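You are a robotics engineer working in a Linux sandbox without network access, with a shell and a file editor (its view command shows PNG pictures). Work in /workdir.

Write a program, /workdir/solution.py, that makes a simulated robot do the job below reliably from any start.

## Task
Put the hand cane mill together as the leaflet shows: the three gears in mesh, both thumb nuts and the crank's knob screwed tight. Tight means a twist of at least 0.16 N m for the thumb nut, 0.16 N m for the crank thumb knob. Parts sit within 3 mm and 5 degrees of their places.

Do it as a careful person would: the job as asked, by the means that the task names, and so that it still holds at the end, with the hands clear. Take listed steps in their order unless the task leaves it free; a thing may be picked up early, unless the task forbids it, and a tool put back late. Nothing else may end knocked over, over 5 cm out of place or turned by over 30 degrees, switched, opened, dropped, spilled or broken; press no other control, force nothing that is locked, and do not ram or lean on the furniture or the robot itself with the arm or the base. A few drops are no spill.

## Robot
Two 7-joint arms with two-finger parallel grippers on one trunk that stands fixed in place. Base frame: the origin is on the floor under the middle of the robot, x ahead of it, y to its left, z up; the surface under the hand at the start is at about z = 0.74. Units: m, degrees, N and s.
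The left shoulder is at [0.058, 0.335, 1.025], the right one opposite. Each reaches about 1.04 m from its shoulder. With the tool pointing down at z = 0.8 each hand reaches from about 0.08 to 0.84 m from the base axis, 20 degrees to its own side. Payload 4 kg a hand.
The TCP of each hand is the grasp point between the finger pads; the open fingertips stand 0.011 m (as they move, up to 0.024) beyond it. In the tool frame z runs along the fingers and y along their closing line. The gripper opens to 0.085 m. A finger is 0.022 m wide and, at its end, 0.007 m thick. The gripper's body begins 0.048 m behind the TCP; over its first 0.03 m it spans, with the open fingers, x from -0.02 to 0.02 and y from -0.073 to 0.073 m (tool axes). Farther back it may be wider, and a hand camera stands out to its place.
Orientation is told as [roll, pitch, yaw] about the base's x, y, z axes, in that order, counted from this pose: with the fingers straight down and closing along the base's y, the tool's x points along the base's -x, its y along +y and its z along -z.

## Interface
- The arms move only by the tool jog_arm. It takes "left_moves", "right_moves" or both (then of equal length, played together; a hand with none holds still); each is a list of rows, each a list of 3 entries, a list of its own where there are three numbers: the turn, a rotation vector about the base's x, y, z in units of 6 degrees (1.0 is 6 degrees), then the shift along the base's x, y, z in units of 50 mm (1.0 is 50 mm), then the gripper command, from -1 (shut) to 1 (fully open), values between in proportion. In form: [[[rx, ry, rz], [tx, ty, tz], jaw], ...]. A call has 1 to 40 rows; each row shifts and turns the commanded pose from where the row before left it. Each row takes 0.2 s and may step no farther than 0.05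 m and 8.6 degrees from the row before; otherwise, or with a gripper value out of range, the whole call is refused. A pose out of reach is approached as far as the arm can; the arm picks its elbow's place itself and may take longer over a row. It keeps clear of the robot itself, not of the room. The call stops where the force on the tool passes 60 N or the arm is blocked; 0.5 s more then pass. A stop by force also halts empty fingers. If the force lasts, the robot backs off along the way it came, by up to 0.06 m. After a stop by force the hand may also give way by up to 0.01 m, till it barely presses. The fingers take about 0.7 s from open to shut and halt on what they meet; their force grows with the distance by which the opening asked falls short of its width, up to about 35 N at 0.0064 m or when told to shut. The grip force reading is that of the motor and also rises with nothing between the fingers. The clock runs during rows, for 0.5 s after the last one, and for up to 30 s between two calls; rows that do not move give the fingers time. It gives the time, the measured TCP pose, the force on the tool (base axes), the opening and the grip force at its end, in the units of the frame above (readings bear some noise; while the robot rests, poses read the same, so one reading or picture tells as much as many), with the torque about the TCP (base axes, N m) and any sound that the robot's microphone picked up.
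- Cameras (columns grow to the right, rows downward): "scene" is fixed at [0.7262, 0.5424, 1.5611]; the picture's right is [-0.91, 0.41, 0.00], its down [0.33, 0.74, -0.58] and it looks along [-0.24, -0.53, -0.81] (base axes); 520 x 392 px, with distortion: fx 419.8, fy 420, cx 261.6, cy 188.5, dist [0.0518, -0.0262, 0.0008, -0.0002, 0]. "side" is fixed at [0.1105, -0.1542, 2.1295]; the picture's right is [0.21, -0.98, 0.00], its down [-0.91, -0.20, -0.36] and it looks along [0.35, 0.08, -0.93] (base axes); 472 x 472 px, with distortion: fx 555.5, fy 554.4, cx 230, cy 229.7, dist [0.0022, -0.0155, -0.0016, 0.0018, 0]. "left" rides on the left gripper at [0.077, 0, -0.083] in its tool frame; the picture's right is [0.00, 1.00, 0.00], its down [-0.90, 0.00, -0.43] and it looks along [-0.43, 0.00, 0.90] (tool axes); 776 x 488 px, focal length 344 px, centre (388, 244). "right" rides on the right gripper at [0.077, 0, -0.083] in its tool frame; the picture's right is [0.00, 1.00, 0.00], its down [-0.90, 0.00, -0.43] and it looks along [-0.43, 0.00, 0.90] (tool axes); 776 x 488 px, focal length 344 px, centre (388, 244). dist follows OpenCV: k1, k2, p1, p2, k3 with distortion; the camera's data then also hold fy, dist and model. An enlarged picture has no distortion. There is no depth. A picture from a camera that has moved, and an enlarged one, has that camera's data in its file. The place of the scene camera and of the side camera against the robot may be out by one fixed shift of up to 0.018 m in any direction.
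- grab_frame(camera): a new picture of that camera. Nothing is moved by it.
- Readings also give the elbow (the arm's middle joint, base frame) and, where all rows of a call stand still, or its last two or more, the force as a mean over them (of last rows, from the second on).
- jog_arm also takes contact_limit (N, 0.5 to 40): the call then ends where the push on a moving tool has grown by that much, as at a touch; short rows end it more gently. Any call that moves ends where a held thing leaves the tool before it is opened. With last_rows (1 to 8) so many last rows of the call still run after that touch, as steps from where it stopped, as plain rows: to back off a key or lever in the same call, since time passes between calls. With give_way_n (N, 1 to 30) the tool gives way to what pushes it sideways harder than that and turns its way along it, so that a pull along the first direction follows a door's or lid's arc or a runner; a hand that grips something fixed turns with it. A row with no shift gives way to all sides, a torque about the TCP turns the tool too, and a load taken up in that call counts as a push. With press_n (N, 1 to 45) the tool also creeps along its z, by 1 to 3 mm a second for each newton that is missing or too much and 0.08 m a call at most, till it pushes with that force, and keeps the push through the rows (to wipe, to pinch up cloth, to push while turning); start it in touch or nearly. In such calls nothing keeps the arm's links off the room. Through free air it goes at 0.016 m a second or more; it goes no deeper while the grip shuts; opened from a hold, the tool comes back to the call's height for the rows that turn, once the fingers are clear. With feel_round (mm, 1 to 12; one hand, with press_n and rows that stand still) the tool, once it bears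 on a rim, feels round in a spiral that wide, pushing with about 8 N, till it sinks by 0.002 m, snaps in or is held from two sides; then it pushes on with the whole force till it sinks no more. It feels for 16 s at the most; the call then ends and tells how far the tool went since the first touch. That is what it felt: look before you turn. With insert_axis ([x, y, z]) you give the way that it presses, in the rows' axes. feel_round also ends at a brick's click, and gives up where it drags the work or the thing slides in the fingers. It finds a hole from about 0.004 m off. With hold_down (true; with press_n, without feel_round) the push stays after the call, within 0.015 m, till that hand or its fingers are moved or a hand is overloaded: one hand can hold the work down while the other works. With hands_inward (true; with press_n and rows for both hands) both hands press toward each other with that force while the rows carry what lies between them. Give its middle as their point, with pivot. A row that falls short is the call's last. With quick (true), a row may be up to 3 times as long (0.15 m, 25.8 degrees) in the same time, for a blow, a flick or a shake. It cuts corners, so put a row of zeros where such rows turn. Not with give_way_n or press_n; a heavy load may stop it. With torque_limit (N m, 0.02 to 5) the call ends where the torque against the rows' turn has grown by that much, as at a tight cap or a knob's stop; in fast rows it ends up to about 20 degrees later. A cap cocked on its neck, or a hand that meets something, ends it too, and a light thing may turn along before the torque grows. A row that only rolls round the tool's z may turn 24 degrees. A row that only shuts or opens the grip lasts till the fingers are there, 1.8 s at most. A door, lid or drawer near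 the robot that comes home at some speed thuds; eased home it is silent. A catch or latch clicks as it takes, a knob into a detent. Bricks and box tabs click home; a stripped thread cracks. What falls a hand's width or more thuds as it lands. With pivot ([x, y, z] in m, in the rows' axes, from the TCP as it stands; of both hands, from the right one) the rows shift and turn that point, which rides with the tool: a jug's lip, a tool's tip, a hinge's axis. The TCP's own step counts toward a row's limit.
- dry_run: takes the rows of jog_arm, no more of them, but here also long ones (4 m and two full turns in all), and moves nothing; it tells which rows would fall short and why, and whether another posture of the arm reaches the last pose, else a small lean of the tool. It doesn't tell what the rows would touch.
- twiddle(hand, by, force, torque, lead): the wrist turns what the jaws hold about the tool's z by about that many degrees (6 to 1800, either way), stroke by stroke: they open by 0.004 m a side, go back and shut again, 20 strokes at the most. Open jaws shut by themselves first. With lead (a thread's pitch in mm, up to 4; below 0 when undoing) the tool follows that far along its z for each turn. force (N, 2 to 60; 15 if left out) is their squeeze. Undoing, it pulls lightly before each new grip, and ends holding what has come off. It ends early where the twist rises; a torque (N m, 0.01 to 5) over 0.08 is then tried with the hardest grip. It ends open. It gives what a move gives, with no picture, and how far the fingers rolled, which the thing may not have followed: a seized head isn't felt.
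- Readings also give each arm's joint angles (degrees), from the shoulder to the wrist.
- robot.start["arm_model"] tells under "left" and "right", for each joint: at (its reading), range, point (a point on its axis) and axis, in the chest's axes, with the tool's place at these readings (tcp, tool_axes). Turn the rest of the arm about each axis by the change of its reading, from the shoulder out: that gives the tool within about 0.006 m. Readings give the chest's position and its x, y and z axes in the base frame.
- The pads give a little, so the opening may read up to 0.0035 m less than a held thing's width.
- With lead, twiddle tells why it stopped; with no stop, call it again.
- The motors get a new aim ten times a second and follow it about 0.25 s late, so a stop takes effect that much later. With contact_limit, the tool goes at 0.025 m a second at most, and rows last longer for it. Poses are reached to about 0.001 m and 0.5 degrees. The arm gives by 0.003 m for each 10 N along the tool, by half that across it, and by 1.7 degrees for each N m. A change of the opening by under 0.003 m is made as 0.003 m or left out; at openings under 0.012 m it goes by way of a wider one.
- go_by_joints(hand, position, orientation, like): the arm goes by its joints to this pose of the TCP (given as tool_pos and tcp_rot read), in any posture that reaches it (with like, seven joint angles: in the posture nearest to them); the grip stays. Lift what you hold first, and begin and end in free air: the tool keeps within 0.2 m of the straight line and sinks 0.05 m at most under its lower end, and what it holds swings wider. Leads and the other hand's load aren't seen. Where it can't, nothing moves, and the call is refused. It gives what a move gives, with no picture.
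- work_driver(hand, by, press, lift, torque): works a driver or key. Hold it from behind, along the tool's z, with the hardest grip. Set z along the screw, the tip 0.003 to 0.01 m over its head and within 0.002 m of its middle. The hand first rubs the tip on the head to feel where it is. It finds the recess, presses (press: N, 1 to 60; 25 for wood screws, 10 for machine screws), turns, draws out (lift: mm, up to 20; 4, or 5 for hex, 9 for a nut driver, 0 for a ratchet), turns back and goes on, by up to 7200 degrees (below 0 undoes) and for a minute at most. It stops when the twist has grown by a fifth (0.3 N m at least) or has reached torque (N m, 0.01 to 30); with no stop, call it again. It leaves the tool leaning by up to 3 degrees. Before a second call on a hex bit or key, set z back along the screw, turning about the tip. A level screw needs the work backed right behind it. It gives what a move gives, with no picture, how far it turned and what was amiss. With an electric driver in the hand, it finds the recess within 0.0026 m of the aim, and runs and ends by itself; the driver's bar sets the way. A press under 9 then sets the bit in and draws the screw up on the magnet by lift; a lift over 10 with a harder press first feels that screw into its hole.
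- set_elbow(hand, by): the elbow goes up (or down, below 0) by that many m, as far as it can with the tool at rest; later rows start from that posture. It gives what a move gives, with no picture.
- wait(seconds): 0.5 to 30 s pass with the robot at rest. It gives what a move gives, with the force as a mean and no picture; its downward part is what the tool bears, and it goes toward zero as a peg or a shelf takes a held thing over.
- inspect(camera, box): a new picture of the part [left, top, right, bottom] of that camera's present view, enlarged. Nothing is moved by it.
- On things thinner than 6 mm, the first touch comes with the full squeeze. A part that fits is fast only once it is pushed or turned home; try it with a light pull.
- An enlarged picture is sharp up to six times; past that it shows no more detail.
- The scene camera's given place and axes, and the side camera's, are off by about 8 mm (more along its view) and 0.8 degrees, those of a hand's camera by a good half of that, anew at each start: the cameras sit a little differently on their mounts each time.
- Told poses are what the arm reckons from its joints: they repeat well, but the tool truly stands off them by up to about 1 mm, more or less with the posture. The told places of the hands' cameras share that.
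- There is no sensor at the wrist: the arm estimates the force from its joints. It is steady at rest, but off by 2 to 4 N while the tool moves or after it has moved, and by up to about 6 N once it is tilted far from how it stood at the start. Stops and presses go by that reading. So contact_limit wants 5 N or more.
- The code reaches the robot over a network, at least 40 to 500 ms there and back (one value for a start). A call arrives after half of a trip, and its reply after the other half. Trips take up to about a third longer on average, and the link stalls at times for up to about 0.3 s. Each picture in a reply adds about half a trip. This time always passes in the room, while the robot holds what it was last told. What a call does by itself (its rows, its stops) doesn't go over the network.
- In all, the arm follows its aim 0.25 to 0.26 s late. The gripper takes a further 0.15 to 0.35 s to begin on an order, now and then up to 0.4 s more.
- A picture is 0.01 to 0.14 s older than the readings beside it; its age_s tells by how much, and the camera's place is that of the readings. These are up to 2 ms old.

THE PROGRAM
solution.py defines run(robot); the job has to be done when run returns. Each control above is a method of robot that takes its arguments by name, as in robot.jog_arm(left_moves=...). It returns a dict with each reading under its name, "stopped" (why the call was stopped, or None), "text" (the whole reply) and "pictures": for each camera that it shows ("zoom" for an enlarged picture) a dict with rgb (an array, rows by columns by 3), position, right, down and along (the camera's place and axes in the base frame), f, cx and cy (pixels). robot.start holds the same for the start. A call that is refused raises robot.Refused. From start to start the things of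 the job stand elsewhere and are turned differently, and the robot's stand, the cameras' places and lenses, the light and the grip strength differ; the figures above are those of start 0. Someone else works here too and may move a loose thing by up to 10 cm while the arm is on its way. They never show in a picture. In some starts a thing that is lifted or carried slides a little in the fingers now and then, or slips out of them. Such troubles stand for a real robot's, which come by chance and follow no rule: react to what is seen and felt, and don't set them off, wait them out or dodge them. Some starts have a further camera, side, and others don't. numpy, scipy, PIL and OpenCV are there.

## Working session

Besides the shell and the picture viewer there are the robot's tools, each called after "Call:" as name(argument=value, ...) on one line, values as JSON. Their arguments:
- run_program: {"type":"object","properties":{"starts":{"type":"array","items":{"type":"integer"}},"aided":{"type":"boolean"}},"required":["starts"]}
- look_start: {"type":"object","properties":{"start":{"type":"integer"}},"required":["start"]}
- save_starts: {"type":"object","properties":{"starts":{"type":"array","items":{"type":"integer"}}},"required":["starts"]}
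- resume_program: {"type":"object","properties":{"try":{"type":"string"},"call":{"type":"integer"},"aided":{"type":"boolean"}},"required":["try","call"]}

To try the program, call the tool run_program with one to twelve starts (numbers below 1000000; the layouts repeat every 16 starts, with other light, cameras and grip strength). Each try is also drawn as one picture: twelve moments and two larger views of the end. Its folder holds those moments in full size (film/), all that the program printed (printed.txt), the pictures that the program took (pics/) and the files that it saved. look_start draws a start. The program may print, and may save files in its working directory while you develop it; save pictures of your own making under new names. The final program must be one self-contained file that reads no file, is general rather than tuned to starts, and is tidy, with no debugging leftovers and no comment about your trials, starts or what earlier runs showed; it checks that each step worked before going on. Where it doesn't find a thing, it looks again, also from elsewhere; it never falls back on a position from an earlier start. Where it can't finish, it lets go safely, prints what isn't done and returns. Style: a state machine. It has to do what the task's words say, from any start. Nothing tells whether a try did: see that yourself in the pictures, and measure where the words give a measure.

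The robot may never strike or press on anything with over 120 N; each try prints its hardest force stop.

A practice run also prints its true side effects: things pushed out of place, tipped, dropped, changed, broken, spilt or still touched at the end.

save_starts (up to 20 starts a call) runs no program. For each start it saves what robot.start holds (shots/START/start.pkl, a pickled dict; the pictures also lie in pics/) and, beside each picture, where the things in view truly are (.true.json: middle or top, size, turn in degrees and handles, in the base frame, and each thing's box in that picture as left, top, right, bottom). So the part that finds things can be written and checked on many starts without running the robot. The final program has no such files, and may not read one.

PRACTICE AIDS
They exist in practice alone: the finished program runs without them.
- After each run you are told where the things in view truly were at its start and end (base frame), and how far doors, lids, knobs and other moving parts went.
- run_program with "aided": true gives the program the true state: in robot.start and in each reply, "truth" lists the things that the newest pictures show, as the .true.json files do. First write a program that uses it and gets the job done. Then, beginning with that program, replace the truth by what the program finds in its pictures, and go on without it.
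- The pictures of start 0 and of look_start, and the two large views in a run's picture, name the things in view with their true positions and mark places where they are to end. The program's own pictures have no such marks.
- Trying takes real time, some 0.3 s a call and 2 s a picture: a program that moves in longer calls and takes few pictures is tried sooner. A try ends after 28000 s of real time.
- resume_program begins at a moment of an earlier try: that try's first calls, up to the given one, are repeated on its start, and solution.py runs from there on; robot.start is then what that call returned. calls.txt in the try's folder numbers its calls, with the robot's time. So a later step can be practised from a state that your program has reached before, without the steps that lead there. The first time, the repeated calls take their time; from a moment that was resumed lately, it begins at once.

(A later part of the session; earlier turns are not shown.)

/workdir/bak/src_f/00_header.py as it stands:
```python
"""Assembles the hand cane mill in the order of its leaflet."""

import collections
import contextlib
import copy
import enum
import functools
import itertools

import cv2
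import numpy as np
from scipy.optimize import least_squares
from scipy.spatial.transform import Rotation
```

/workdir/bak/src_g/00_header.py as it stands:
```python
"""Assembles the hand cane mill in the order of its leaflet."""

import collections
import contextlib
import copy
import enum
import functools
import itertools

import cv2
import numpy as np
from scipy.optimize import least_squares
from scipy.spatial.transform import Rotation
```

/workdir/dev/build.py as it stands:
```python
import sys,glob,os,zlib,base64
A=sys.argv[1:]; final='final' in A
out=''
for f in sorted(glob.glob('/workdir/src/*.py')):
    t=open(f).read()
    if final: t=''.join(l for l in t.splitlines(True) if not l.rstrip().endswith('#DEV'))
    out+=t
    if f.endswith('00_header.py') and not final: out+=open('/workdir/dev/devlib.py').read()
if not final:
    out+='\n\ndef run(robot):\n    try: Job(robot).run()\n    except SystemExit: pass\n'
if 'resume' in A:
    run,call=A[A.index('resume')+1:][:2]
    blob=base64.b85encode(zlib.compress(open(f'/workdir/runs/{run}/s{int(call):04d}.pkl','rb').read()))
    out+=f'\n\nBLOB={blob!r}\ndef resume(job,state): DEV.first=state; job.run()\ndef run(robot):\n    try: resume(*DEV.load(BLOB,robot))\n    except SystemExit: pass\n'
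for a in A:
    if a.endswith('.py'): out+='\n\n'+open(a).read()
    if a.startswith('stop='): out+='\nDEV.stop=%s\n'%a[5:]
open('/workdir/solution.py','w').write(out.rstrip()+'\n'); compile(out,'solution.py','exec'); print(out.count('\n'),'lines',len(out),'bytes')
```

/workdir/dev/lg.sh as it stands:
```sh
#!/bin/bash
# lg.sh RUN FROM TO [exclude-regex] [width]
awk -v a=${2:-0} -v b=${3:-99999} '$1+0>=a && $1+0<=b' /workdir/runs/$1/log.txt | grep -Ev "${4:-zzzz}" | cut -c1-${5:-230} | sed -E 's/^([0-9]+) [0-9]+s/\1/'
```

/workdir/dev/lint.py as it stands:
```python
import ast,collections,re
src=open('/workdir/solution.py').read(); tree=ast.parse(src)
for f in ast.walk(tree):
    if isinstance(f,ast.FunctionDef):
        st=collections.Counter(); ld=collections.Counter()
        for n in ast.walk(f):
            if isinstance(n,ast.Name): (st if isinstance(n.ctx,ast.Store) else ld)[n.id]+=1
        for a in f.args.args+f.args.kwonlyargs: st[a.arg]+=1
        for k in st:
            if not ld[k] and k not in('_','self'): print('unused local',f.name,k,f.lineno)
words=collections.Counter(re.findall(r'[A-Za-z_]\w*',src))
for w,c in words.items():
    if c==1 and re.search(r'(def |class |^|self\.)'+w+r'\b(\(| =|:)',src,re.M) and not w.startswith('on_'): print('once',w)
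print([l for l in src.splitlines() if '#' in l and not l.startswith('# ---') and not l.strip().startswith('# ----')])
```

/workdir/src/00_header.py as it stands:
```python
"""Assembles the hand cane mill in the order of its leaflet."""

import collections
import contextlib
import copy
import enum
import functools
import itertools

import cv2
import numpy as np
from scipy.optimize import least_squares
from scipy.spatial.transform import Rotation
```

View /tmp/a.png

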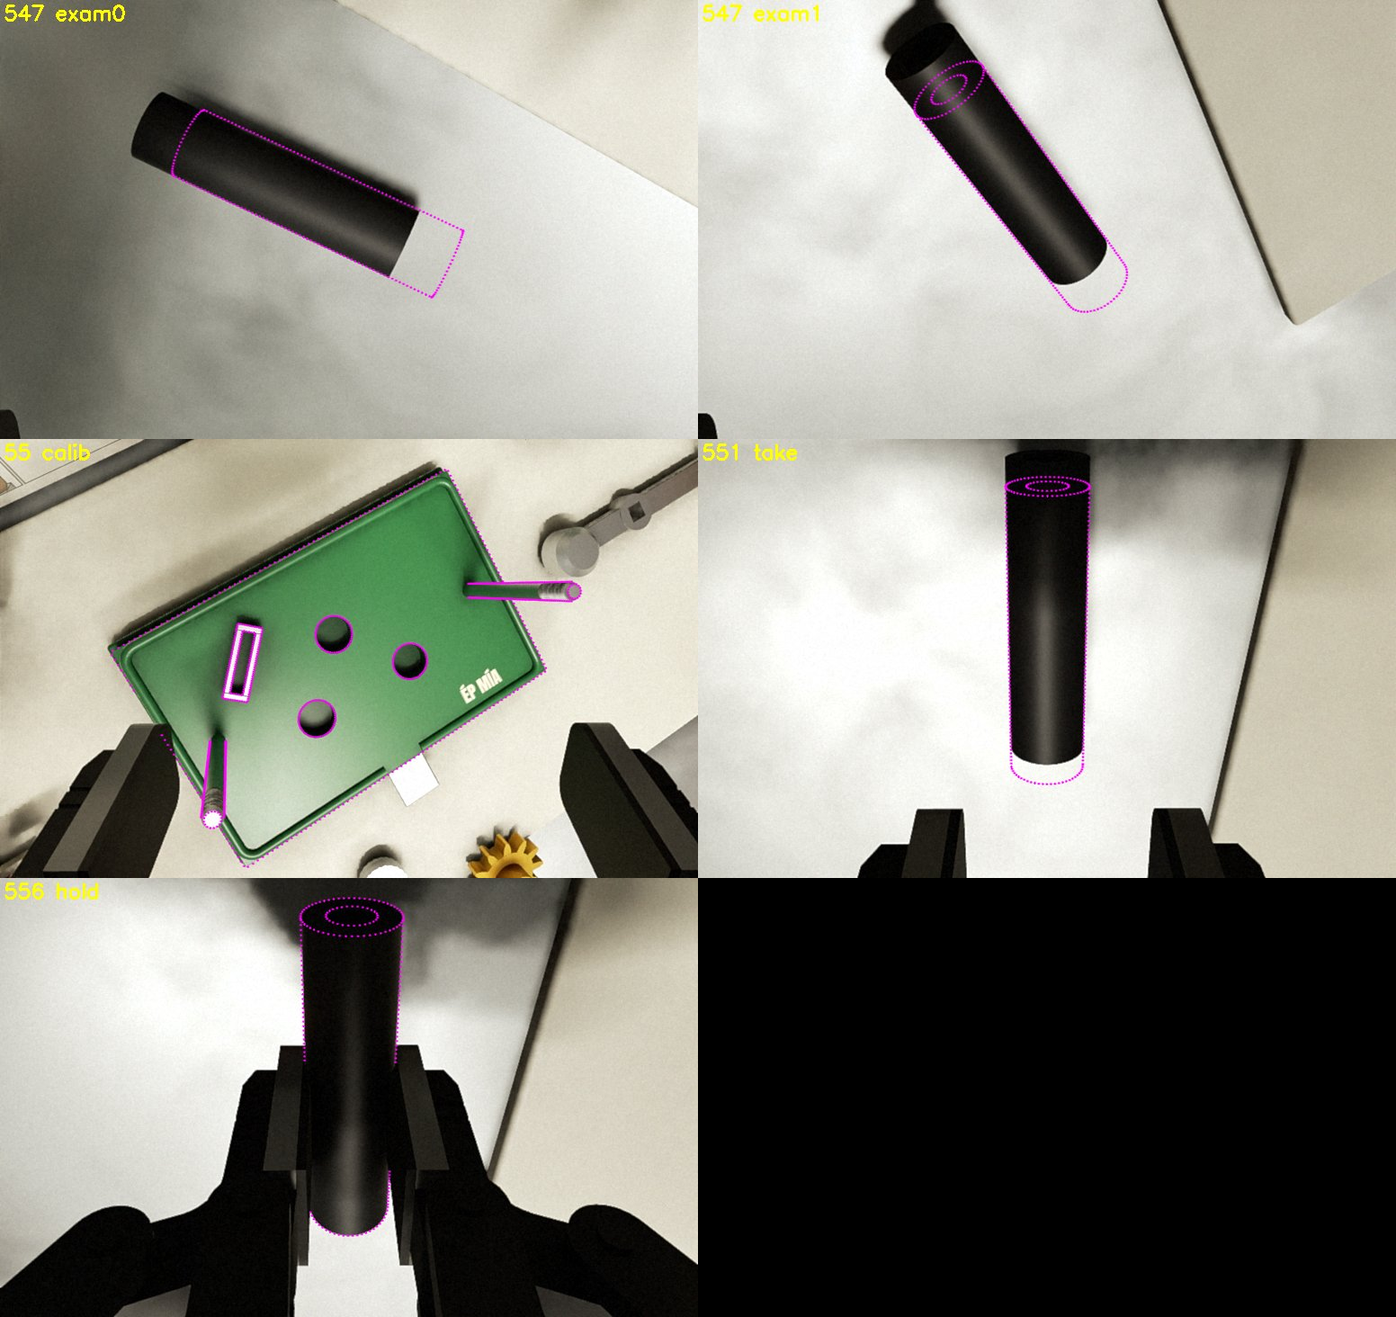

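```bash
cd /workdir; cp -r src bak/src_h; python3 dev/build.py final; python3 dev/lint.py; awk 'length>120' solution.py; cp solution.py bak/solution_h.py; python3 dev/build.py dev/drop.py; du -sh runs; df -h /workdir | tail -1
```

```text
2794 lines 127046 bytes
once __getitem__
once __matmul__
once __call__
["# seat: the part's place on the base; entry: how far above it (mm) the part first meets the mill;", '# period: the turn about its axis after which the seat is the same (0 where any turn will do).']
2927 lines 137493 bytes
8.6G	runs
/dev/vda        252G   11G   72G  13% /
```

Call:
run_program(starts=[176,177,178,179,183,185,186,187,188,190,191], aided=true)

```text
start 176: the program ran to its end; ended at 1968 s after 782 calls; force stops 0; side effects: none; picture: runs/027_start176/film.png
truly, at the start (base frame, m): bronze bush middle [0.491, 0.281, 0.75], turned 171.0 degrees; long roller middle [0.831, 0.286, 0.807], turned 102.0 degrees; brass gear middle [0.446, -0.266, 0.751], turned 167.0 degrees; bronze bush middle [0.536, 0.225, 0.758], turned 165.0 degrees; short roller middle [0.722, 0.149, 0.803], turned -92.0 degrees; brass gear middle [0.413, -0.378, 0.751], turned -175.0 degrees; bronze bush middle [0.589, 0.093, 0.758], turned 178.0 degrees; short roller middle [0.73, 0.084, 0.803], turned -178.0 degrees; brass gear middle [0.563, -0.481, 0.759], turned -90.0 degrees; cane guide middle [0.668, 0.07, 0.779], turned -90.0 degrees; mill bridge middle [0.768, -0.395, 0.761], turned -90.0 degrees; spacer sleeve middle [0.779, 0.166, 0.783], turned -54.0 degrees; spacer sleeve middle [0.651, 0.131, 0.783], turned -176.0 degrees; mill crank middle [0.663, -0.349, 0.776], turned -90.0 degrees; thumb nut middle [0.526, 0.102, 0.755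], turned 97.0 degrees; thumb nut middle [0.551, -0.291, 0.755], turned 53.0 degrees
truly, at the end (base frame, m): bronze bush middle [0.697, -0.129, 0.768], turned 155.0 degrees; long roller middle [0.697, -0.129, 0.829], turned -5.0 degrees; brass gear middle [0.66, -0.099, 0.863], turned 115.0 degrees; bronze bush middle [0.66, -0.099, 0.768], turned 140.0 degrees; short roller middle [0.661, -0.161, 0.817], turned -171.0 degrees; brass gear middle [0.661, -0.161, 0.863], turned -173.0 degrees; bronze bush middle [0.661, -0.16, 0.768], turned -166.0 degrees; short roller middle [0.66, -0.099, 0.817], turned -153.0 degrees; brass gear middle [0.697, -0.129, 0.863], turned -92.0 degrees; cane guide middle [0.71, -0.08, 0.801], turned 139.0 degrees; mill bridge middle [0.679, -0.13, 0.845], turned -90.0 degrees; spacer sleeve middle [0.678, -0.048, 0.805], turned -85.0 degrees; spacer sleeve middle [0.679, -0.212, 0.805], turned -161.0 degrees; mill crank middle [0.697, -0.133, 0.902], turned -88.0 degrees; thumb nut middle [0.678, -0.212, 0.857], turned -55.0 degrees; thumb nut middle [0.678, -0.048, 0.857], turned -55.0 degrees
DROP 4 CARRY
carry: the left arm was stopped: the held thing left the tool

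start 177: the program ran to its end; ended at 2442 s after 967 calls; force stops 0; side effects: none; picture: runs/027_start177/film.png
truly, at the start (base frame, m): bronze bush middle [0.626, 0.191, 0.758], turned 8.0 degrees; long roller middle [0.888, 0.269, 0.807], turned 136.0 degrees; brass gear middle [0.433, -0.317, 0.751], turned 162.0 degrees; bronze bush middle [0.542, 0.147, 0.75], turned -164.0 degrees; short roller middle [0.722, 0.138, 0.803], turned -106.0 degrees; brass gear middle [0.605, -0.369, 0.759], turned 55.0 degrees; bronze bush middle [0.52, -0.091, 0.75], turned -15.0 degrees; short roller middle [0.84, 0.012, 0.803], turned 93.0 degrees; brass gear middle [0.676, -0.516, 0.759], turned 7.0 degrees; cane guide middle [0.718, 0.07, 0.779], turned -90.0 degrees; mill bridge middle [0.818, -0.395, 0.761], turned -90.0 degrees; spacer sleeve middle [0.738, 0.262, 0.783], turned -73.0 degrees; spacer sleeve middle [0.696, 0.248, 0.783], turned -4.0 degrees; mill crank middle [0.707, -0.329, 0.776], turned -77.0 degrees; thumb nut middle [0.445, -0.241, 0.747], turned 63.0 degrees; thumb nut middle [0.547, 0.0, 0.749], turned -172.0 degrees
truly, at the end (base frame, m): bronze bush middle [0.711, -0.098, 0.768], turned -14.0 degrees; long roller middle [0.988, 0.118, 0.762], turned 125.0 degrees; brass gear middle [0.433, -0.317, 0.751], turned 162.0 degrees; bronze bush middle [0.71, -0.161, 0.768], turned 161.0 degrees; short roller middle [0.711, -0.161, 0.817], turned -149.0 degrees; brass gear middle [0.605, -0.369, 0.759], turned 55.0 degrees; bronze bush middle [0.747, -0.13, 0.769], turned 96.0 degrees; short roller middle [0.711, -0.098, 0.817], turned 120.0 degrees; brass gear middle [0.676, -0.516, 0.759], turned 7.0 degrees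; cane guide middle [0.76, -0.08, 0.801], turned -42.0 degrees; mill bridge middle [0.818, -0.395, 0.761], turned -90.0 degrees; spacer sleeve middle [0.738, 0.262, 0.783], turned -73.0 degrees; spacer sleeve middle [0.696, 0.248, 0.783], turned -4.0 degrees; mill crank middle [0.707, -0.329, 0.776], turned -77.0 degrees; thumb nut middle [0.445, -0.241, 0.747], turned 63.0 degrees; thumb nut middle [0.547, 0.001, 0.749], turned -172.0 degrees
DROP 1 CARRY
carry: the right arm was stopped: the held thing left the tool
DROP 5 CARRY
carry: the left arm was stopped: the held thing left the tool
DROP 6 CARRY
carry: the left arm was stopped: the held thing left the tool
choose: no grip is found for the long roller
choose: no grip is found for the long roller
choose: no grip is found for the long roller
choose: no grip is found for the long roller
choose: no grip is found for the long roller
not done: the long roller is not fitted
not done: the spacer sleeve is not fitted
not done: the spacer sleeve is not fitted
not done: the mill bridge is not fitted
not done: the thumb nut is not fitted
not done: the thumb nut is not fitted
not done: the brass gear is not fitted
not done: the brass gear is not fitted
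not done: the brass gear is not fitted
not done: the mill crank is not fitted
not done: the crank thumb knob is not fitted

start 178: the program ran to its end; ended at 2522 s after 1082 calls; force stops 0; side effects: none; picture: runs/027_start178/film.png
truly, at the start (base frame, m): bronze bush middle [0.442, 0.18, 0.75], turned 113.0 degrees; long roller middle [0.601, 0.083, 0.77], turned 99.0 degrees; brass gear middle [0.388, -0.333, 0.751], turned 14.0 degrees; bronze bush middle [0.357, 0.081, 0.75], turned 107.0 degrees; short roller middle [0.674, 0.198, 0.803], turned -90.0 degrees; brass gear middle [0.489, -0.451, 0.759], turned 162.0 degrees; bronze bush middle [0.488, 0.006, 0.758], turned -136.0 degrees; short roller middle [0.745, -0.234, 0.803], turned -138.0 degrees; brass gear middle [0.545, -0.546, 0.759], turned -95.0 degrees; cane guide middle [0.618, 0.02, 0.779], turned -90.0 degrees; mill bridge middle [0.718, -0.445, 0.761], turned -90.0 degrees; spacer sleeve middle [0.58, 0.207, 0.783], turned 155.0 degrees; spacer sleeve middle [0.628, 0.209, 0.783], turned -71.0 degrees; mill crank middle [0.613, -0.399, 0.776], turned -90.0 degrees; thumb nut middle [0.441, -0.111, 0.747], turned -96.0 degrees; thumb nut middle [0.438, -0.187, 0.747], turned -140.0 degrees
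truly, at the end (base frame, m): bronze bush middle [0.647, -0.179, 0.768], turned 104.0 degrees; long roller middle [0.648, -0.179, 0.829], turned -95.0 degrees; brass gear middle [0.611, -0.21, 0.863], turned 5.0 degrees; bronze bush middle [0.61, -0.21, 0.768], turned 108.0 degrees; short roller middle [0.612, -0.148, 0.817], turned -153.0 degrees; brass gear middle [0.612, -0.148, 0.863], turned 115.0 degrees; bronze bush middle [0.612, -0.148, 0.768], turned -165.0 degrees; short roller middle [0.611, -0.21, 0.817], turned 8.0 degrees; brass gear middle [0.648, -0.179, 0.863], turned -91.0 degrees; cane guide middle [0.659, -0.129, 0.801], turned 139.0 degrees; mill bridge middle [0.629, -0.18, 0.845], turned -90.0 degrees; spacer sleeve middle [0.629, -0.261, 0.805], turned 156.0 degrees; spacer sleeve middle [0.629, -0.098, 0.805], turned -121.0 degrees; mill crank middle [0.648, -0.183, 0.902], turned -89.0 degrees; thumb nut middle [0.629, -0.261, 0.857], turned 153.0 degrees; thumb nut middle [0.629, -0.097, 0.857], turned 117.0 degrees
DROP 4 CARRY
carry: the right arm was stopped: the held thing left the tool
check: the short roller is not in its place
carry: the left arm was stopped: stopped in row 17 (left hand): the held thing left the tool; the commanded pose is now the measured one
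check: the spacer sleeve is not in its place
carry: the right arm was stopped: stopped in row 7 (right hand): the held thing left the tool; the commanded pose is now the measured one
DROP 14 CARRY
carry: the right arm was stopped: the held thing left the tool
check: the brass gear is not in its place
check: the brass gear is not in its place

start 179: the program ran to its end; ended at 1210 s after 597 calls; force stops 0; side effects: cm roller2 is still touched; picture: runs/027_start179/film.png
truly, at the start (base frame, m): bronze bush middle [0.528, 0.177, 0.758], turned 101.0 degrees; long roller middle [0.851, 0.159, 0.807], turned -122.0 degrees; brass gear middle [0.43, -0.041, 0.751], turned -25.0 degrees; bronze bush middle [0.402, 0.164, 0.75], turned 120.0 degrees; short roller middle [0.686, 0.245, 0.803], turned 2.0 degrees; brass gear middle [0.544, -0.363, 0.759], turned 171.0 degrees; bronze bush middle [0.439, 0.043, 0.75], turned -139.0 degrees; short roller middle [0.679, 0.131, 0.77], turned -156.0 degrees; brass gear middle [0.535, -0.457, 0.759], turned -99.0 degrees; cane guide middle [0.618, 0.07, 0.779], turned -90.0 degrees; mill bridge middle [0.718, -0.395, 0.761], turned -90.0 degrees; spacer sleeve middle [0.761, 0.141, 0.783], turned 152.0 degrees; spacer sleeve middle [0.64, 0.159, 0.783], turned 146.0 degrees; mill crank middle [0.593, -0.271, 0.776], turned -176.0 degrees; thumb nut middle [0.548, 0.04, 0.755], turned -35.0 degrees; thumb nut middle [0.447, -0.164, 0.749], turned -150.0 degrees
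truly, at the end (base frame, m): bronze bush middle [0.647, -0.129, 0.769], turned 91.0 degrees; long roller middle [0.851, 0.159, 0.807], turned -122.0 degrees; brass gear middle [0.43, -0.041, 0.751], turned -25.0 degrees; bronze bush middle [0.611, -0.161, 0.768], turned 120.0 degrees; short roller middle [0.611, -0.161, 0.817], turned -45.0 degrees; brass gear middle [0.544, -0.363, 0.759], turned 171.0 degrees; bronze bush middle [0.61, -0.099, 0.768], turned -133.0 degrees; short roller middle [0.174, -0.23, 0.757], turned 0.0 degrees; brass gear middle [0.535, -0.457, 0.759], turned -99.0 degrees; cane guide middle [0.66, -0.08, 0.801], turned 140.0 degrees; mill bridge middle [0.718, -0.395, 0.761], turned -90.0 degrees; spacer sleeve middle [0.761, 0.141, 0.783], turned 152.0 degrees; spacer sleeve middle [0.64, 0.159, 0.783], turned 146.0 degrees; mill crank middle [0.593, -0.271, 0.776], turned -176.0 degrees; thumb nut middle [0.548, 0.04, 0.755], turned -35.0 degrees; thumb nut middle [0.446, -0.165, 0.748], turned -155.0 degrees
DROP 4 CARRY
carry: the left arm was stopped: the held thing left the tool
DROP 5 CARRY
carry: the right arm was stopped: the held thing left the tool
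examine: the short roller is not where it was
seek: the right arm finds no way there
not done: the short roller is not fitted
not done: the long roller is not fitted
not done: the spacer sleeve is not fitted
not done: the spacer sleeve is not fitted
not done: the mill bridge is not fitted
not done: the thumb nut is not fitted
not done: the thumb nut is not fitted
not done: the brass gear is not fitted
not done: the brass gear is not fitted
not done: the brass gear is not fitted
not done: the mill crank is not fitted
not done: the crank thumb knob is not fitted

start 183: the program ran to its end; ended at 2534 s after 1237 calls; force stops 0; side effects: cm gear1 is still touched; picture: runs/027_start183/film.png
truly, at the start (base frame, m): bronze bush middle [0.476, 0.082, 0.758], turned 33.0 degrees; long roller middle [0.67, 0.137, 0.807], turned 121.0 degrees; brass gear middle [0.438, -0.404, 0.755], turned 140.0 degrees; bronze bush middle [0.503, -0.011, 0.758], turned 87.0 degrees; short roller middle [0.742, 0.201, 0.762], turned 180.0 degrees; brass gear middle [0.56, -0.627, 0.759], turned 40.0 degrees; bronze bush middle [0.474, -0.061, 0.758], turned -133.0 degrees; short roller middle [0.745, -0.07, 0.803], turned -165.0 degrees; brass gear middle [0.373, -0.545, 0.751], turned -74.0 degrees; cane guide middle [0.618, -0.08, 0.779], turned -90.0 degrees; mill bridge middle [0.718, -0.545, 0.761], turned -90.0 degrees; spacer sleeve middle [0.7, 0.006, 0.783], turned 126.0 degrees; spacer sleeve middle [0.635, -0.033, 0.783], turned -79.0 degrees; mill crank middle [0.613, -0.499, 0.776], turned -90.0 degrees; thumb nut middle [0.468, -0.282, 0.755], turned -14.0 degrees; thumb nut middle [0.394, -0.168, 0.747], turned 82.0 degrees
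truly, at the end (base frame, m): bronze bush middle [0.611, -0.248, 0.768], turned -2.0 degrees; long roller middle [0.647, -0.281, 0.829], turned 92.0 degrees; brass gear middle [0.611, -0.249, 0.863], turned 115.0 degrees; bronze bush middle [0.611, -0.311, 0.768], turned 27.0 degrees; short roller middle [0.611, -0.311, 0.817], turned 72.0 degrees; brass gear middle [0.478, 0.019, 0.997], turned -24.0 degrees; bronze bush middle [0.647, -0.28, 0.768], turned 124.0 degrees; short roller middle [0.611, -0.249, 0.817], turned 117.0 degrees; brass gear middle [0.647, -0.281, 0.863], turned -90.0 degrees; cane guide middle [0.66, -0.23, 0.801], turned 139.0 degrees; mill bridge middle [0.629, -0.28, 0.845], turned -90.0 degrees; spacer sleeve middle [0.629, -0.197, 0.805], turned 162.0 degrees; spacer sleeve middle [0.628, -0.362, 0.805], turned -110.0 degrees; mill crank middle [0.614, -0.499, 0.776], turned -103.0 degrees; thumb nut middle [0.628, -0.362, 0.857], turned -169.0 degrees; thumb nut middle [0.628, -0.198, 0.857], turned -92.0 degrees
DROP 2 CARRY
carry: the right arm was stopped: the held thing left the tool
DROP 4 CARRY
carry: the right arm was stopped: the held thing left the tool
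DROP 9 CARRY
carry: the right arm was stopped: the held thing left the tool
DROP 11 CARRY
carry: the right arm was stopped: the held thing left the tool
check: the thumb nut is not home
DROP 12 CARRY
carry: the right arm was stopped: the held thing left the tool
DROP 13 CARRY
carry: the right arm was stopped: the held thing left the tool
DROP 14 CARRY
carry: the right arm was stopped: the held thing left the tool
check: the brass gear is not in its place
pass: the left arm finds no way there
carry: the left arm finds no way there
carry: the left arm finds no way there
carry: the left arm finds no way there
set_down: the left arm finds no way there
carry: the left arm finds no way there
carry: the left arm finds no way there
carry: the left arm finds no way there
set_down: the left arm finds no way there
carry: the left arm finds no way there
carry: the left arm finds no way there
not done: the brass gear is not fitted
not done: the mill crank is not fitted
not done: the crank thumb knob is not fitted

start 185: the program ran to its end; ended at 2610 s after 1089 calls; force stops 0; side effects: none; picture: runs/027_start185/film.png
truly, at the start (base frame, m): bronze bush middle [0.534, 0.086, 0.758], turned -1.0 degrees; long roller middle [0.794, 0.207, 0.807], turned 34.0 degrees; brass gear middle [0.446, -0.229, 0.756], turned -114.0 degrees; bronze bush middle [0.468, 0.131, 0.758], turned 50.0 degrees; short roller middle [0.583, 0.299, 0.762], turned -179.0 degrees; brass gear middle [0.443, -0.424, 0.756], turned -11.0 degrees; bronze bush middle [0.495, -0.013, 0.758], turned 78.0 degrees; short roller middle [0.666, -0.013, 0.803], turned 111.0 degrees; brass gear middle [0.513, -0.531, 0.759], turned -90.0 degrees; cane guide middle [0.618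, 0.02, 0.779], turned -90.0 degrees; mill bridge middle [0.718, -0.445, 0.761], turned -90.0 degrees; spacer sleeve middle [0.642, 0.24, 0.775], turned -148.0 degrees; spacer sleeve middle [0.768, 0.116, 0.783], turned -166.0 degrees; mill crank middle [0.613, -0.399, 0.776], turned -90.0 degrees; thumb nut middle [0.439, -0.008, 0.747], turned -59.0 degrees; thumb nut middle [0.452, -0.089, 0.752], turned 131.0 degrees
truly, at the end (base frame, m): bronze bush middle [0.611, -0.21, 0.768], turned 13.0 degrees; long roller middle [0.647, -0.179, 0.829], turned -5.0 degrees; brass gear middle [0.61, -0.149, 0.863], turned -155.0 degrees; bronze bush middle [0.61, -0.149, 0.768], turned 44.0 degrees; short roller middle [0.611, -0.21, 0.817], turned 11.0 degrees; brass gear middle [0.612, -0.21, 0.863], turned 10.0 degrees; bronze bush middle [0.647, -0.179, 0.768], turned 71.0 degrees; short roller middle [0.61, -0.149, 0.817], turned -153.0 degrees; brass gear middle [0.646, -0.179, 0.863], turned -93.0 degrees; cane guide middle [0.659, -0.13, 0.801], turned -41.0 degrees; mill bridge middle [0.629, -0.179, 0.845], turned -90.0 degrees; spacer sleeve middle [0.629, -0.262, 0.805], turned -143.0 degrees; spacer sleeve middle [0.629, -0.098, 0.805], turned 156.0 degrees; mill crank middle [0.647, -0.183, 0.902], turned -89.0 degrees; thumb nut middle [0.628, -0.098, 0.857], turned -133.0 degrees; thumb nut middle [0.629, -0.262, 0.857], turned -171.0 degrees
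DROP 0 CARRY
carry: the left arm was stopped: the held thing left the tool
take: the bronze bush is not between the fingers
examine: a part has been moved
DROP 1 CARRY
carry: the right arm was stopped: the held thing left the tool
DROP 3 CARRY
carry: the right arm was stopped: the held thing left the tool
DROP 4 CARRY
carry: the right arm was stopped: the held thing left the tool
DROP 5 CARRY
carry: the left arm was stopped: the held thing left the tool
insert: the long roller won't go down
carry: the long roller has shifted in the fingers
DROP 10 CARRY
carry: the right arm was stopped: the held thing left the tool
check: the thumb nut is not in its place
DROP 13 CARRY
carry: the right arm was stopped: the held thing left the tool

start 186: the program ran to its end; ended at 3668 s after 1502 calls; force stops 0; side effects: none; picture: runs/027_start186/film.png
truly, at the start (base frame, m): bronze bush middle [0.361, 0.166, 0.75], turned -10.0 degrees; long roller middle [0.698, 0.29, 0.807], turned -46.0 degrees; brass gear middle [0.518, -0.057, 0.759], turned 38.0 degrees; bronze bush middle [0.595, 0.149, 0.758], turned -177.0 degrees; short roller middle [0.806, 0.216, 0.77], turned -22.0 degrees; brass gear middle [0.443, -0.388, 0.751], turned -58.0 degrees; bronze bush middle [0.436, 0.009, 0.75], turned -19.0 degrees; short roller middle [0.795, -0.028, 0.803], turned -156.0 degrees; brass gear middle [0.622, -0.445, 0.759], turned -125.0 degrees; cane guide middle [0.668, 0.07, 0.779], turned -90.0 degrees; mill bridge middle [0.768, -0.395, 0.761], turned -90.0 degrees; spacer sleeve middle [0.653, 0.134, 0.783], turned 106.0 degrees; spacer sleeve middle [0.847, 0.172, 0.775], turned -95.0 degrees; mill crank middle [0.643, -0.355, 0.776],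 turned -169.0 degrees; thumb nut middle [0.493, -0.225, 0.747], turned -51.0 degrees; thumb nut middle [0.71, 0.112, 0.755], turned -100.0 degrees
truly, at the end (base frame, m): bronze bush middle [0.662, -0.16, 0.768], turned -16.0 degrees; long roller middle [0.698, -0.129, 0.829], turned -94.0 degrees; brass gear middle [0.698, -0.129, 0.863], turned -3.0 degrees; bronze bush middle [0.698, -0.129, 0.768], turned -169.0 degrees; short roller middle [0.662, -0.098, 0.817], turned 22.0 degrees; brass gear middle [0.662, -0.16, 0.863], turned -81.0 degrees; bronze bush middle [0.662, -0.098, 0.768], turned -12.0 degrees; short roller middle [0.662, -0.16, 0.817], turned -171.0 degrees; brass gear middle [0.662, -0.098, 0.863], turned -157.0 degrees; cane guide middle [0.71, -0.079, 0.801], turned 139.0 degrees; mill bridge middle [0.68, -0.129, 0.845], turned -90.0 degrees; spacer sleeve middle [0.68, -0.211, 0.805], turned 42.0 degrees; spacer sleeve middle [0.68, -0.047, 0.805], turned -146.0 degrees; mill crank middle [0.698, -0.133, 0.902], turned -88.0 degrees; thumb nut middle [0.679, -0.211, 0.857], turned -174.0 degrees; thumb nut middle [0.679, -0.047, 0.857], turned 122.0 degrees
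DROP 0 CARRY
carry: the left arm was stopped: the held thing left the tool
choose: no grip is found for the cane guide
choose: no grip is found for the cane guide
choose: no grip is found for the cane guide
choose: no grip is found for the cane guide
examine: no grip is found for the cane guide
choose: no grip is found for the cane guide
DROP 1 CARRY
carry: the right arm was stopped: the held thing left the tool
carry: the right arm was stopped: stopped in row 10 (right hand): the held thing left the tool; the commanded pose is now the measured one
DROP 7 CARRY
carry: the right arm was stopped: the held thing left the tool
check: the spacer sleeve is not in its place
carry: the right arm finds no way there
carry: the right arm finds no way there
DROP 8 CARRY
carry: the left arm was stopped: the held thing left the tool
check: the spacer sleeve is not in its place
pass: the left arm was stopped: stopped in row 10 (left hand): the held thing left the tool; the commanded pose is now the measured one
take: the right arm was stopped: stopped in row 6 (right hand): the held thing left the tool; the commanded pose is now the measured one
screw: the thumb nut is not between the fingers
check: the thumb nut is not home
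DROP 15 CARRY
carry: the right arm was stopped: the held thing left the tool

start 187: the program ran to its end; ended at 3558 s after 1359 calls; force stops 0; side effects: cm gear0 is still touched; cm gear1 was dropped, not set down; cm bridge was dropped, not set down; cm gear0 was dropped, not set down; picture: runs/027_start187/film.png
truly, at the start (base frame, m): bronze bush middle [0.46, 0.197, 0.758], turned 11.0 degrees; long roller middle [0.717, 0.125, 0.815], turned 105.0 degrees; brass gear middle [0.537, -0.344, 0.759], turned 115.0 degrees; bronze bush middle [0.541, 0.211, 0.758], turned 27.0 degrees; short roller middle [0.731, 0.277, 0.762], turned -7.0 degrees; brass gear middle [0.447, -0.442, 0.757], turned 39.0 degrees; bronze bush middle [0.448, -0.145, 0.752], turned 112.0 degrees; short roller middle [0.744, -0.049, 0.803], turned -25.0 degrees; brass gear middle [0.534, -0.459, 0.759], turned -161.0 degrees; cane guide middle [0.618, 0.02, 0.779], turned -90.0 degrees; mill bridge middle [0.718, -0.445, 0.761], turned -90.0 degrees; spacer sleeve middle [0.62, 0.199, 0.783], turned -93.0 degrees; spacer sleeve middle [0.721, 0.053, 0.783], turned -109.0 degrees; mill crank middle [0.613, -0.399, 0.776], turned -90.0 degrees; thumb nut middle [0.531, 0.001, 0.755], turned 5.0 degrees; thumb nut middle [0.464, -0.09, 0.755], turned 72.0 degrees
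truly, at the end (base frame, m): bronze bush middle [0.611, -0.211, 0.768], turned -61.0 degrees; long roller middle [0.647, -0.18, 0.829], turned 87.0 degrees; brass gear middle [-0.062, -0.122, 0.766], turned -9.0 degrees; bronze bush middle [0.647, -0.18, 0.768], turned -76.0 degrees; short roller middle [0.61, -0.148, 0.817], turned -71.0 degrees; brass gear middle [0.61, -0.147, 0.863], turned 109.0 degrees; bronze bush middle [0.61, -0.148, 0.768], turned -37.0 degrees; short roller middle [0.611, -0.211, 0.817], turned -14.0 degrees; brass gear middle [0.648, -0.18, 0.863], turned 180.0 degrees; cane guide middle [0.659, -0.13, 0.801], turned 139.0 degrees; mill bridge middle [0.629, -0.18, 0.845], turned -90.0 degrees; spacer sleeve middle [0.628, -0.098, 0.805], turned -111.0 degrees; spacer sleeve middle [0.628, -0.261, 0.805], turned -94.0 degrees; mill crank middle [0.614, -0.399, 0.776], turned -90.0 degrees; thumb nut middle [0.629, -0.098, 0.857], turned -135.0 degrees; thumb nut middle [0.629, -0.262, 0.857], turned -78.0 degrees
DROP 2 CARRY
carry: the right arm was stopped: the held thing left the tool
DROP 3 PASS
pass: the left arm was stopped: the held thing left the tool
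DROP 9 CARRY
carry: the right arm was stopped: the held thing left the tool
DROP 12 CARRY
carry: the right arm was stopped: the held thing left the tool
check: the brass gear is not in its place
DROP 13 CARRY
carry: the right arm was stopped: the held thing left the tool
DROP 14 CARRY
carry: the right arm was stopped: the held thing left the tool
check: the brass gear is not in its place
examine: the brass gear is not where it was
examine: the brass gear is not where it was
examine: the brass gear is not where it was
examine: the brass gear is not where it was
not done: the brass gear is not fitted
not done: the mill crank is not fitted
not done: the crank thumb knob is not fitted

start 188: the program ran to its end; ended at 2356 s after 1001 calls; force stops 0; side effects: none; picture: runs/027_start188/film.png
truly, at the start (base frame, m): bronze bush middle [0.514, 0.195, 0.758], turned 87.0 degrees; long roller middle [0.723, 0.088, 0.815], turned -172.0 degrees; brass gear middle [0.505, -0.267, 0.758], turned -96.0 degrees; bronze bush middle [0.591, 0.239, 0.752], turned 129.0 degrees; short roller middle [0.731, 0.156, 0.803], turned 85.0 degrees; brass gear middle [0.556, -0.464, 0.759], turned 15.0 degrees; bronze bush middle [0.464, -0.004, 0.75], turned -15.0 degrees; short roller middle [0.793, -0.044, 0.803], turned 160.0 degrees; brass gear middle [0.463, -0.434, 0.751], turned 97.0 degrees; cane guide middle [0.668, 0.02, 0.779], turned -90.0 degrees; mill bridge middle [0.768, -0.445, 0.761], turned -90.0 degrees; spacer sleeve middle [0.843, 0.206, 0.775], turned -159.0 degrees; spacer sleeve middle [0.641, 0.206, 0.783], turned 135.0 degrees; mill crank middle [0.663, -0.399, 0.776], turned -90.0 degrees; thumb nut middle [0.524, -0.1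, 0.755], turned 50.0 degrees; thumb nut middle [0.438, -0.335, 0.747], turned -75.0 degrees
truly, at the end (base frame, m): bronze bush middle [0.661, -0.21, 0.768], turned 5.0 degrees; long roller middle [0.697, -0.18, 0.829], turned -178.0 degrees; brass gear middle [0.661, -0.211, 0.863], turned -174.0 degrees; bronze bush middle [0.661, -0.148, 0.768], turned 13.0 degrees; short roller middle [0.662, -0.21, 0.817], turned 8.0 degrees; brass gear middle [0.697, -0.179, 0.863], turned 0.0 degrees; bronze bush middle [0.697, -0.179, 0.768], turned -81.0 degrees; short roller middle [0.662, -0.148, 0.817], turned -153.0 degrees; brass gear middle [0.662, -0.148, 0.863], turned 115.0 degrees; cane guide middle [0.71, -0.13, 0.801], turned 140.0 degrees; mill bridge middle [0.679, -0.179, 0.845], turned -90.0 degrees; spacer sleeve middle [0.679, -0.098, 0.805], turned 159.0 degrees; spacer sleeve middle [0.678, -0.262, 0.805], turned -165.0 degrees; mill crank middle [0.697, -0.184, 0.902], turned -90.0 degrees; thumb nut middle [0.679, -0.262, 0.857], turned -28.0 degrees; thumb nut middle [0.679, -0.098, 0.857], turned 116.0 degrees
DROP 2 CARRY
carry: the left arm was stopped: the held thing left the tool
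check: the bronze bush is not home
DROP 7 CARRY
carry: the right arm was stopped: the held thing left the tool
DROP 8 CARRY
carry: the left arm was stopped: the held thing left the tool
DROP 10 CARRY
carry: the right arm was stopped: the held thing left the tool
DROP 11 CARRY
carry: the right arm was stopped: the held thing left the tool
check: the thumb nut is not in its place
DROP 12 CARRY
carry: the right arm was stopped: the held thing left the tool
DROP 16 CARRY
carry: the right arm was stopped: the held thing left the tool
seek: the left arm finds no way there
seek: the left camera finds no place to look from
seek: the left camera finds no place to look from
seek: the left camera finds no place to look from
seek: the left camera finds no place to look from
seek: the left camera finds no place to look from
seek: the left camera finds no place to look from
seek: the left camera finds no place to look from
seek: the left camera finds no place to look from
seek: the left camera finds no place to look from
seek: the left camera finds no place to look from
seek: the left camera finds no place to look from
not done: the crank thumb knob is not fitted

start 190: the program ran to its end; ended at 2063 s after 905 calls; force stops 0; side effects: none; picture: runs/027_start190/film.png
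truly, at the start (base frame, m): bronze bush middle [0.409, 0.205, 0.75], turned 130.0 degrees; long roller middle [0.622, 0.213, 0.77], turned 68.0 degrees; brass gear middle [0.45, -0.204, 0.757], turned 162.0 degrees; bronze bush middle [0.366, 0.095, 0.75], turned 113.0 degrees; short roller middle [0.793, 0.12, 0.795], turned -118.0 degrees; brass gear middle [0.505, -0.515, 0.759], turned -95.0 degrees; bronze bush middle [0.505, 0.022, 0.758], turned -57.0 degrees; short roller middle [0.754, -0.022, 0.803], turned -177.0 degrees; brass gear middle [0.34, -0.429, 0.751], turned -103.0 degrees; cane guide middle [0.618, 0.02, 0.779], turned -90.0 degrees; mill bridge middle [0.718, -0.445, 0.761], turned -90.0 degrees; spacer sleeve middle [0.56, 0.269, 0.748], turned -84.0 degrees; spacer sleeve middle [0.656, 0.104, 0.783], turned -36.0 degrees; mill crank middle [0.613, -0.399, 0.776], turned -90.0 degrees; thumb nut middle [0.573, 0.038, 0.755], turned -150.0 degrees; thumb nut middle [0.496, -0.134, 0.755], turned -64.0 degrees
truly, at the end (base frame, m): bronze bush middle [0.646, -0.181, 0.768], turned -45.0 degrees; long roller middle [0.646, -0.181, 0.829], turned 84.0 degrees; brass gear middle [0.611, -0.212, 0.863], turned -173.0 degrees; bronze bush middle [0.61, -0.211, 0.768], turned 32.0 degrees; short roller middle [0.611, -0.149, 0.817], turned -155.0 degrees; brass gear middle [0.646, -0.181, 0.863], turned -93.0 degrees; bronze bush middle [0.611, -0.149, 0.768], turned -71.0 degrees; short roller middle [0.611, -0.212, 0.817], turned -171.0 degrees; brass gear middle [0.611, -0.149, 0.863], turned -159.0 degrees; cane guide middle [0.659, -0.13, 0.801], turned 140.0 degrees; mill bridge middle [0.628, -0.18, 0.845], turned -90.0 degrees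; spacer sleeve middle [0.628, -0.098, 0.805], turned -32.0 degrees; spacer sleeve middle [0.627, -0.262, 0.805], turned -70.0 degrees; mill crank middle [0.646, -0.185, 0.902], turned -90.0 degrees; thumb nut middle [0.628, -0.262, 0.857], turned 55.0 degrees; thumb nut middle [0.628, -0.098, 0.857], turned 167.0 degrees
DROP 4 CARRY
carry: the right arm was stopped: the held thing left the tool
DROP 6 CARRY
carry: the right arm was stopped: the held thing left the tool
DROP 8 CARRY
carry: the right arm was stopped: the held thing left the tool
DROP 9 CARRY
carry: the right arm was stopped: the held thing left the tool
take: the mill bridge is not between the fingers
examine: the mill bridge is not where it was
carry: the right arm was stopped: stopped in row 5 (right hand): the held thing left the tool; the commanded pose is now the measured one

start 191: the program ran to its end; ended at 1698 s after 822 calls; force stops 0; side effects: none; picture: runs/027_start191/film.png
truly, at the start (base frame, m): bronze bush middle [0.49, 0.216, 0.75], turned -53.0 degrees; long roller middle [0.838, 0.243, 0.807], turned 59.0 degrees; brass gear middle [0.529, -0.179, 0.759], turned 25.0 degrees; bronze bush middle [0.542, 0.226, 0.758], turned 101.0 degrees; short roller middle [0.69, 0.187, 0.803], turned -62.0 degrees; brass gear middle [0.572, -0.412, 0.759], turned 37.0 degrees; bronze bush middle [0.512, 0.14, 0.758], turned -64.0 degrees; short roller middle [0.736, 0.071, 0.803], turned 58.0 degrees; brass gear middle [0.454, -0.313, 0.751], turned -150.0 degrees; cane guide middle [0.668, 0.12, 0.779], turned -90.0 degrees; mill bridge middle [0.768, -0.345, 0.761], turned -90.0 degrees; spacer sleeve middle [0.636, 0.27, 0.783], turned -120.0 degrees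; spacer sleeve middle [0.753, 0.208, 0.783], turned 126.0 degrees; mill crank middle [0.663, -0.299, 0.776], turned -90.0 degrees; thumb nut middle [0.625, 0.133, 0.755], turned 6.0 degrees; thumb nut middle [0.475, -0.08, 0.747], turned 26.0 degrees
truly, at the end (base frame, m): bronze bush middle [0.66, -0.048, 0.768], turned -31.0 degrees; long roller middle [0.697, -0.079, 0.829], turned 1.0 degrees; brass gear middle [0.697, -0.079, 0.863], turned 1.0 degrees; bronze bush middle [0.697, -0.079, 0.768], turned 93.0 degrees; short roller middle [0.661, -0.11, 0.817], turned -87.0 degrees; brass gear middle [0.661, -0.048, 0.863], turned 25.0 degrees; bronze bush middle [0.661, -0.11, 0.768], turned -58.0 degrees; short roller middle [0.66, -0.048, 0.817], turned 27.0 degrees; brass gear middle [0.661, -0.11, 0.863], turned -174.0 degrees; cane guide middle [0.71, -0.03, 0.801], turned -42.0 degrees; mill bridge middle [0.679, -0.079, 0.845], turned -90.0 degrees; spacer sleeve middle [0.679, 0.002, 0.805], turned -143.0 degrees; spacer sleeve middle [0.679, -0.161, 0.805], turned 105.0 degrees; mill crank middle [0.697, -0.083, 0.902], turned -88.0 degrees; thumb nut middle [0.678, 0.002, 0.857], turned -115.0 degrees; thumb nut middle [0.679, -0.162, 0.857], turned -131.0 degrees
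DROP 6 CARRY
carry: the left arm was stopped: the held thing left the tool
take: the right arm was stopped: stopped in row 5 (right hand): the held thing left the tool; the commanded pose is now the measured one
DROP 16 CARRY
carry: the right arm was stopped: the held thing left the tool
seek: the left arm finds no way there
seek: the left camera finds no place to look from
seek: the left camera finds no place to look from
seek: the left camera finds no place to look from
seek: the left camera finds no place to look from
seek: the left camera finds no place to look from
seek: the left camera finds no place to look from
seek: the left camera finds no place to look from
seek: the left camera finds no place to look from
seek: the left camera finds no place to look from
seek: the left camera finds no place to look from
seek: the left camera finds no place to look from
not done: the crank thumb knob is not fitted
```

```bash
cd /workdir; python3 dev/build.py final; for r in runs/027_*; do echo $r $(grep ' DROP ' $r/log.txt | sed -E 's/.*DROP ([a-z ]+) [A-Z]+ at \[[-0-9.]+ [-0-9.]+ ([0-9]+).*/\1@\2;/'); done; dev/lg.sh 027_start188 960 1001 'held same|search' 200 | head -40
```

```text
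2794 lines 127046 bytes
runs/027_start176 short roller@952;
runs/027_start177 bronze bush@873; short roller@951; long roller@932;
runs/027_start178 short roller@889; brass gear@942;
runs/027_start179 short roller@952; short roller@889;
runs/027_start183 bronze bush@856; short roller@926; mill bridge@960; thumb nut@934; brass gear@938; brass gear@920; brass gear@932;
runs/027_start185 cane guide@928; bronze bush@882; bronze bush@857; short roller@952; short roller@892; thumb nut@927; brass gear@844;
runs/027_start186 cane guide@927; bronze bush@849; spacer sleeve@961; spacer sleeve@960; mill crank@983;
runs/027_start187 bronze bush@907; bronze bush@865; mill bridge@908; brass gear@966; brass gear@909; brass gear@942;
runs/027_start188 bronze bush@838; spacer sleeve@961; spacer sleeve@876; thumb nut@922; thumb nut@933; brass gear@884; crank thumb knob@961;
runs/027_start190 short roller@892; long roller@920; spacer sleeve@942; mill bridge@927;
runs/027_start191 long roller@931; crank thumb knob@956;
961 == CHOOSE  cpu 330
961 == SEEK crank thumb knob cpu 330
963 TROUBLE the left camera finds no place to look from
963 == RECOVER crank thumb knob cpu 332
965 == CHOOSE  cpu 332
965 == SEEK crank thumb knob cpu 332
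967 TROUBLE the left camera finds no place to look from
967 == RECOVER crank thumb knob cpu 333
969 == CHOOSE  cpu 333
969 == SEEK crank thumb knob cpu 333
971 TROUBLE the left camera finds no place to look from
971 == RECOVER crank thumb knob cpu 334
973 == CHOOSE  cpu 334
973 == SEEK crank thumb knob cpu 334
975 TROUBLE the left camera finds no place to look from
975 == RECOVER crank thumb knob cpu 336
977 == CHOOSE  cpu 336
977 == SEEK crank thumb knob cpu 336
979 TROUBLE the left camera finds no place to look from
979 == RECOVER crank thumb knob cpu 337
981 == CHOOSE  cpu 337
981 == SEEK crank thumb knob cpu 337
983 TROUBLE the left camera finds no place to look from
983 == RECOVER crank thumb knob cpu 338
985 == CHOOSE  cpu 338
985 == SEEK crank thumb knob cpu 338
987 TROUBLE the left camera finds no place to look from
987 == RECOVER crank thumb knob cpu 339
989 == CHOOSE  cpu 339
989 == SEEK crank thumb knob cpu 339
991 TROUBLE the left camera finds no place to look from
991 == RECOVER crank thumb knob cpu 340
993 == CHOOSE  cpu 340
993 == SEEK crank thumb knob cpu 340
995 TROUBLE the left camera finds no place to look from
995 == RECOVER crank thumb knob cpu 342
997 == CHOOSE  cpu 342
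997 == SEEK crank thumb knob cpu 342
999 TROUBLE the left camera finds no place to look from
999 == FINISH crank thumb knob cpu 343
```

```bash
cd /workdir; n=$(grep -n 'TROUBLE the left arm finds no way' runs/027_start183/log.txt | head -1 | cut -d: -f1); sed -n "$((n-14)),$((n+16))p" runs/027_start183/log.txt | cut -c1-330
```

```text
1146 2449s == TAKE brass gear cpu 1823
1150 2458s refit 0.79 [0.38 -0.06 -0.72] [0.08 0.05 0.15]
1153 2464s shut 53.60 [34.60] [0.41 0.52 0.46] [-1.40 -0.80 0.20]
1155 2466s    held same 0.80 440 [0.21 -0.16 0.30] [-0.31 -0.18 0.45] moved 0.80 440 [0.20 -0.16 0.31] [-0.33 -0.21 0.44]
1155 2466s == CARRY brass gear cpu 1823
1155 2466s placing inf 0
1155 2466s == PASS brass gear cpu 1823
1155 2466s meeting 5.56 22 [477.43 29.14 873.89] [-0.00 -0.97 -0.26] [-0.00 0.97 -0.26]
1159 2479s    held same 0.78 442 [-0.22 0.10 0.51] [-0.14 0.09 -0.11] moved 0.78 440 [-0.24 0.10 0.54] [-0.20 0.08 -0.16]
1163 2485s refit 0.62 [-0.20 2.38 -0.18] [-0.11 0.08 0.26]
1166 2490s shut 21.60 [34.50] [0.57 -0.10 0.43] [-0.30 -3.20 1.70]
1169 2494s    dry left hand would fall short: row 18, 19, 20 (row 18: joint 5, 7 at its end (1 is at the shoulder); short by 0.014 m and 4.0 degrees; another posture of the arm reaches the last pose)
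1170 2494s    dry left hand would fall short: row 20, 21, 22 (row 20: joint 5, 7 at its end (1 is at the shoulder); short by 0.013 m and 4.0 degrees; another posture of the arm reaches the last pose)
1171 2494s    dry left hand would fall short: row 21, 22, 23 (row 21: joint 5, 7 at its end (1 is at the shoulder); short by 0.013 m and 4.0 degrees; another posture of the arm reaches the last pose)
1171 2494s TROUBLE the left arm finds no way there
1171 2494s == RECOVER brass gear cpu 1824
1174 2498s == CARRY brass gear cpu 1824
1174 2498s placing 0.72 0.00
1175 2498s    dry left hand would fall short: row 18, 19, 20 (row 18: joint 5, 7 at its end (1 is at the shoulder); short by 0.014 m and 4.0 degrees; another posture of the arm reaches the last pose)
1176 2498s    dry left hand would fall short: row 20, 21, 22 (row 20: joint 5, 7 at its end (1 is at the shoulder); short by 0.013 m and 4.0 degrees; another posture of the arm reaches the last pose)
1177 2498s    dry left hand would fall short: row 21, 22, 23 (row 21: joint 5, 7 at its end (1 is at the shoulder); short by 0.013 m and 4.0 degrees; another posture of the arm reaches the last pose)
1177 2498s TROUBLE the left arm finds no way there
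1177 2498s == RECOVER brass gear cpu 1824
1180 2502s == CARRY brass gear cpu 1824
1180 2502s placing 0.72 0.00
1181 2502s    dry left hand would fall short: row 18, 19, 20 (row 18: joint 5, 7 at its end (1 is at the shoulder); short by 0.014 m and 4.0 degrees; another posture of the arm reaches the last pose)
1182 2502s    dry left hand would fall short: row 20, 21, 22 (row 20: joint 5, 7 at its end (1 is at the shoulder); short by 0.013 m and 4.0 degrees; another posture of the arm reaches the last pose)
1183 2502s    dry left hand would fall short: row 21, 22, 23 (row 21: joint 5, 7 at its end (1 is at the shoulder); short by 0.013 m and 4.0 degrees; another posture of the arm reaches the last pose)
1183 2502s TROUBLE the left arm finds no way there
1183 2502s == RECOVER brass gear cpu 1824
1186 2506s == CARRY brass gear cpu 1824
```

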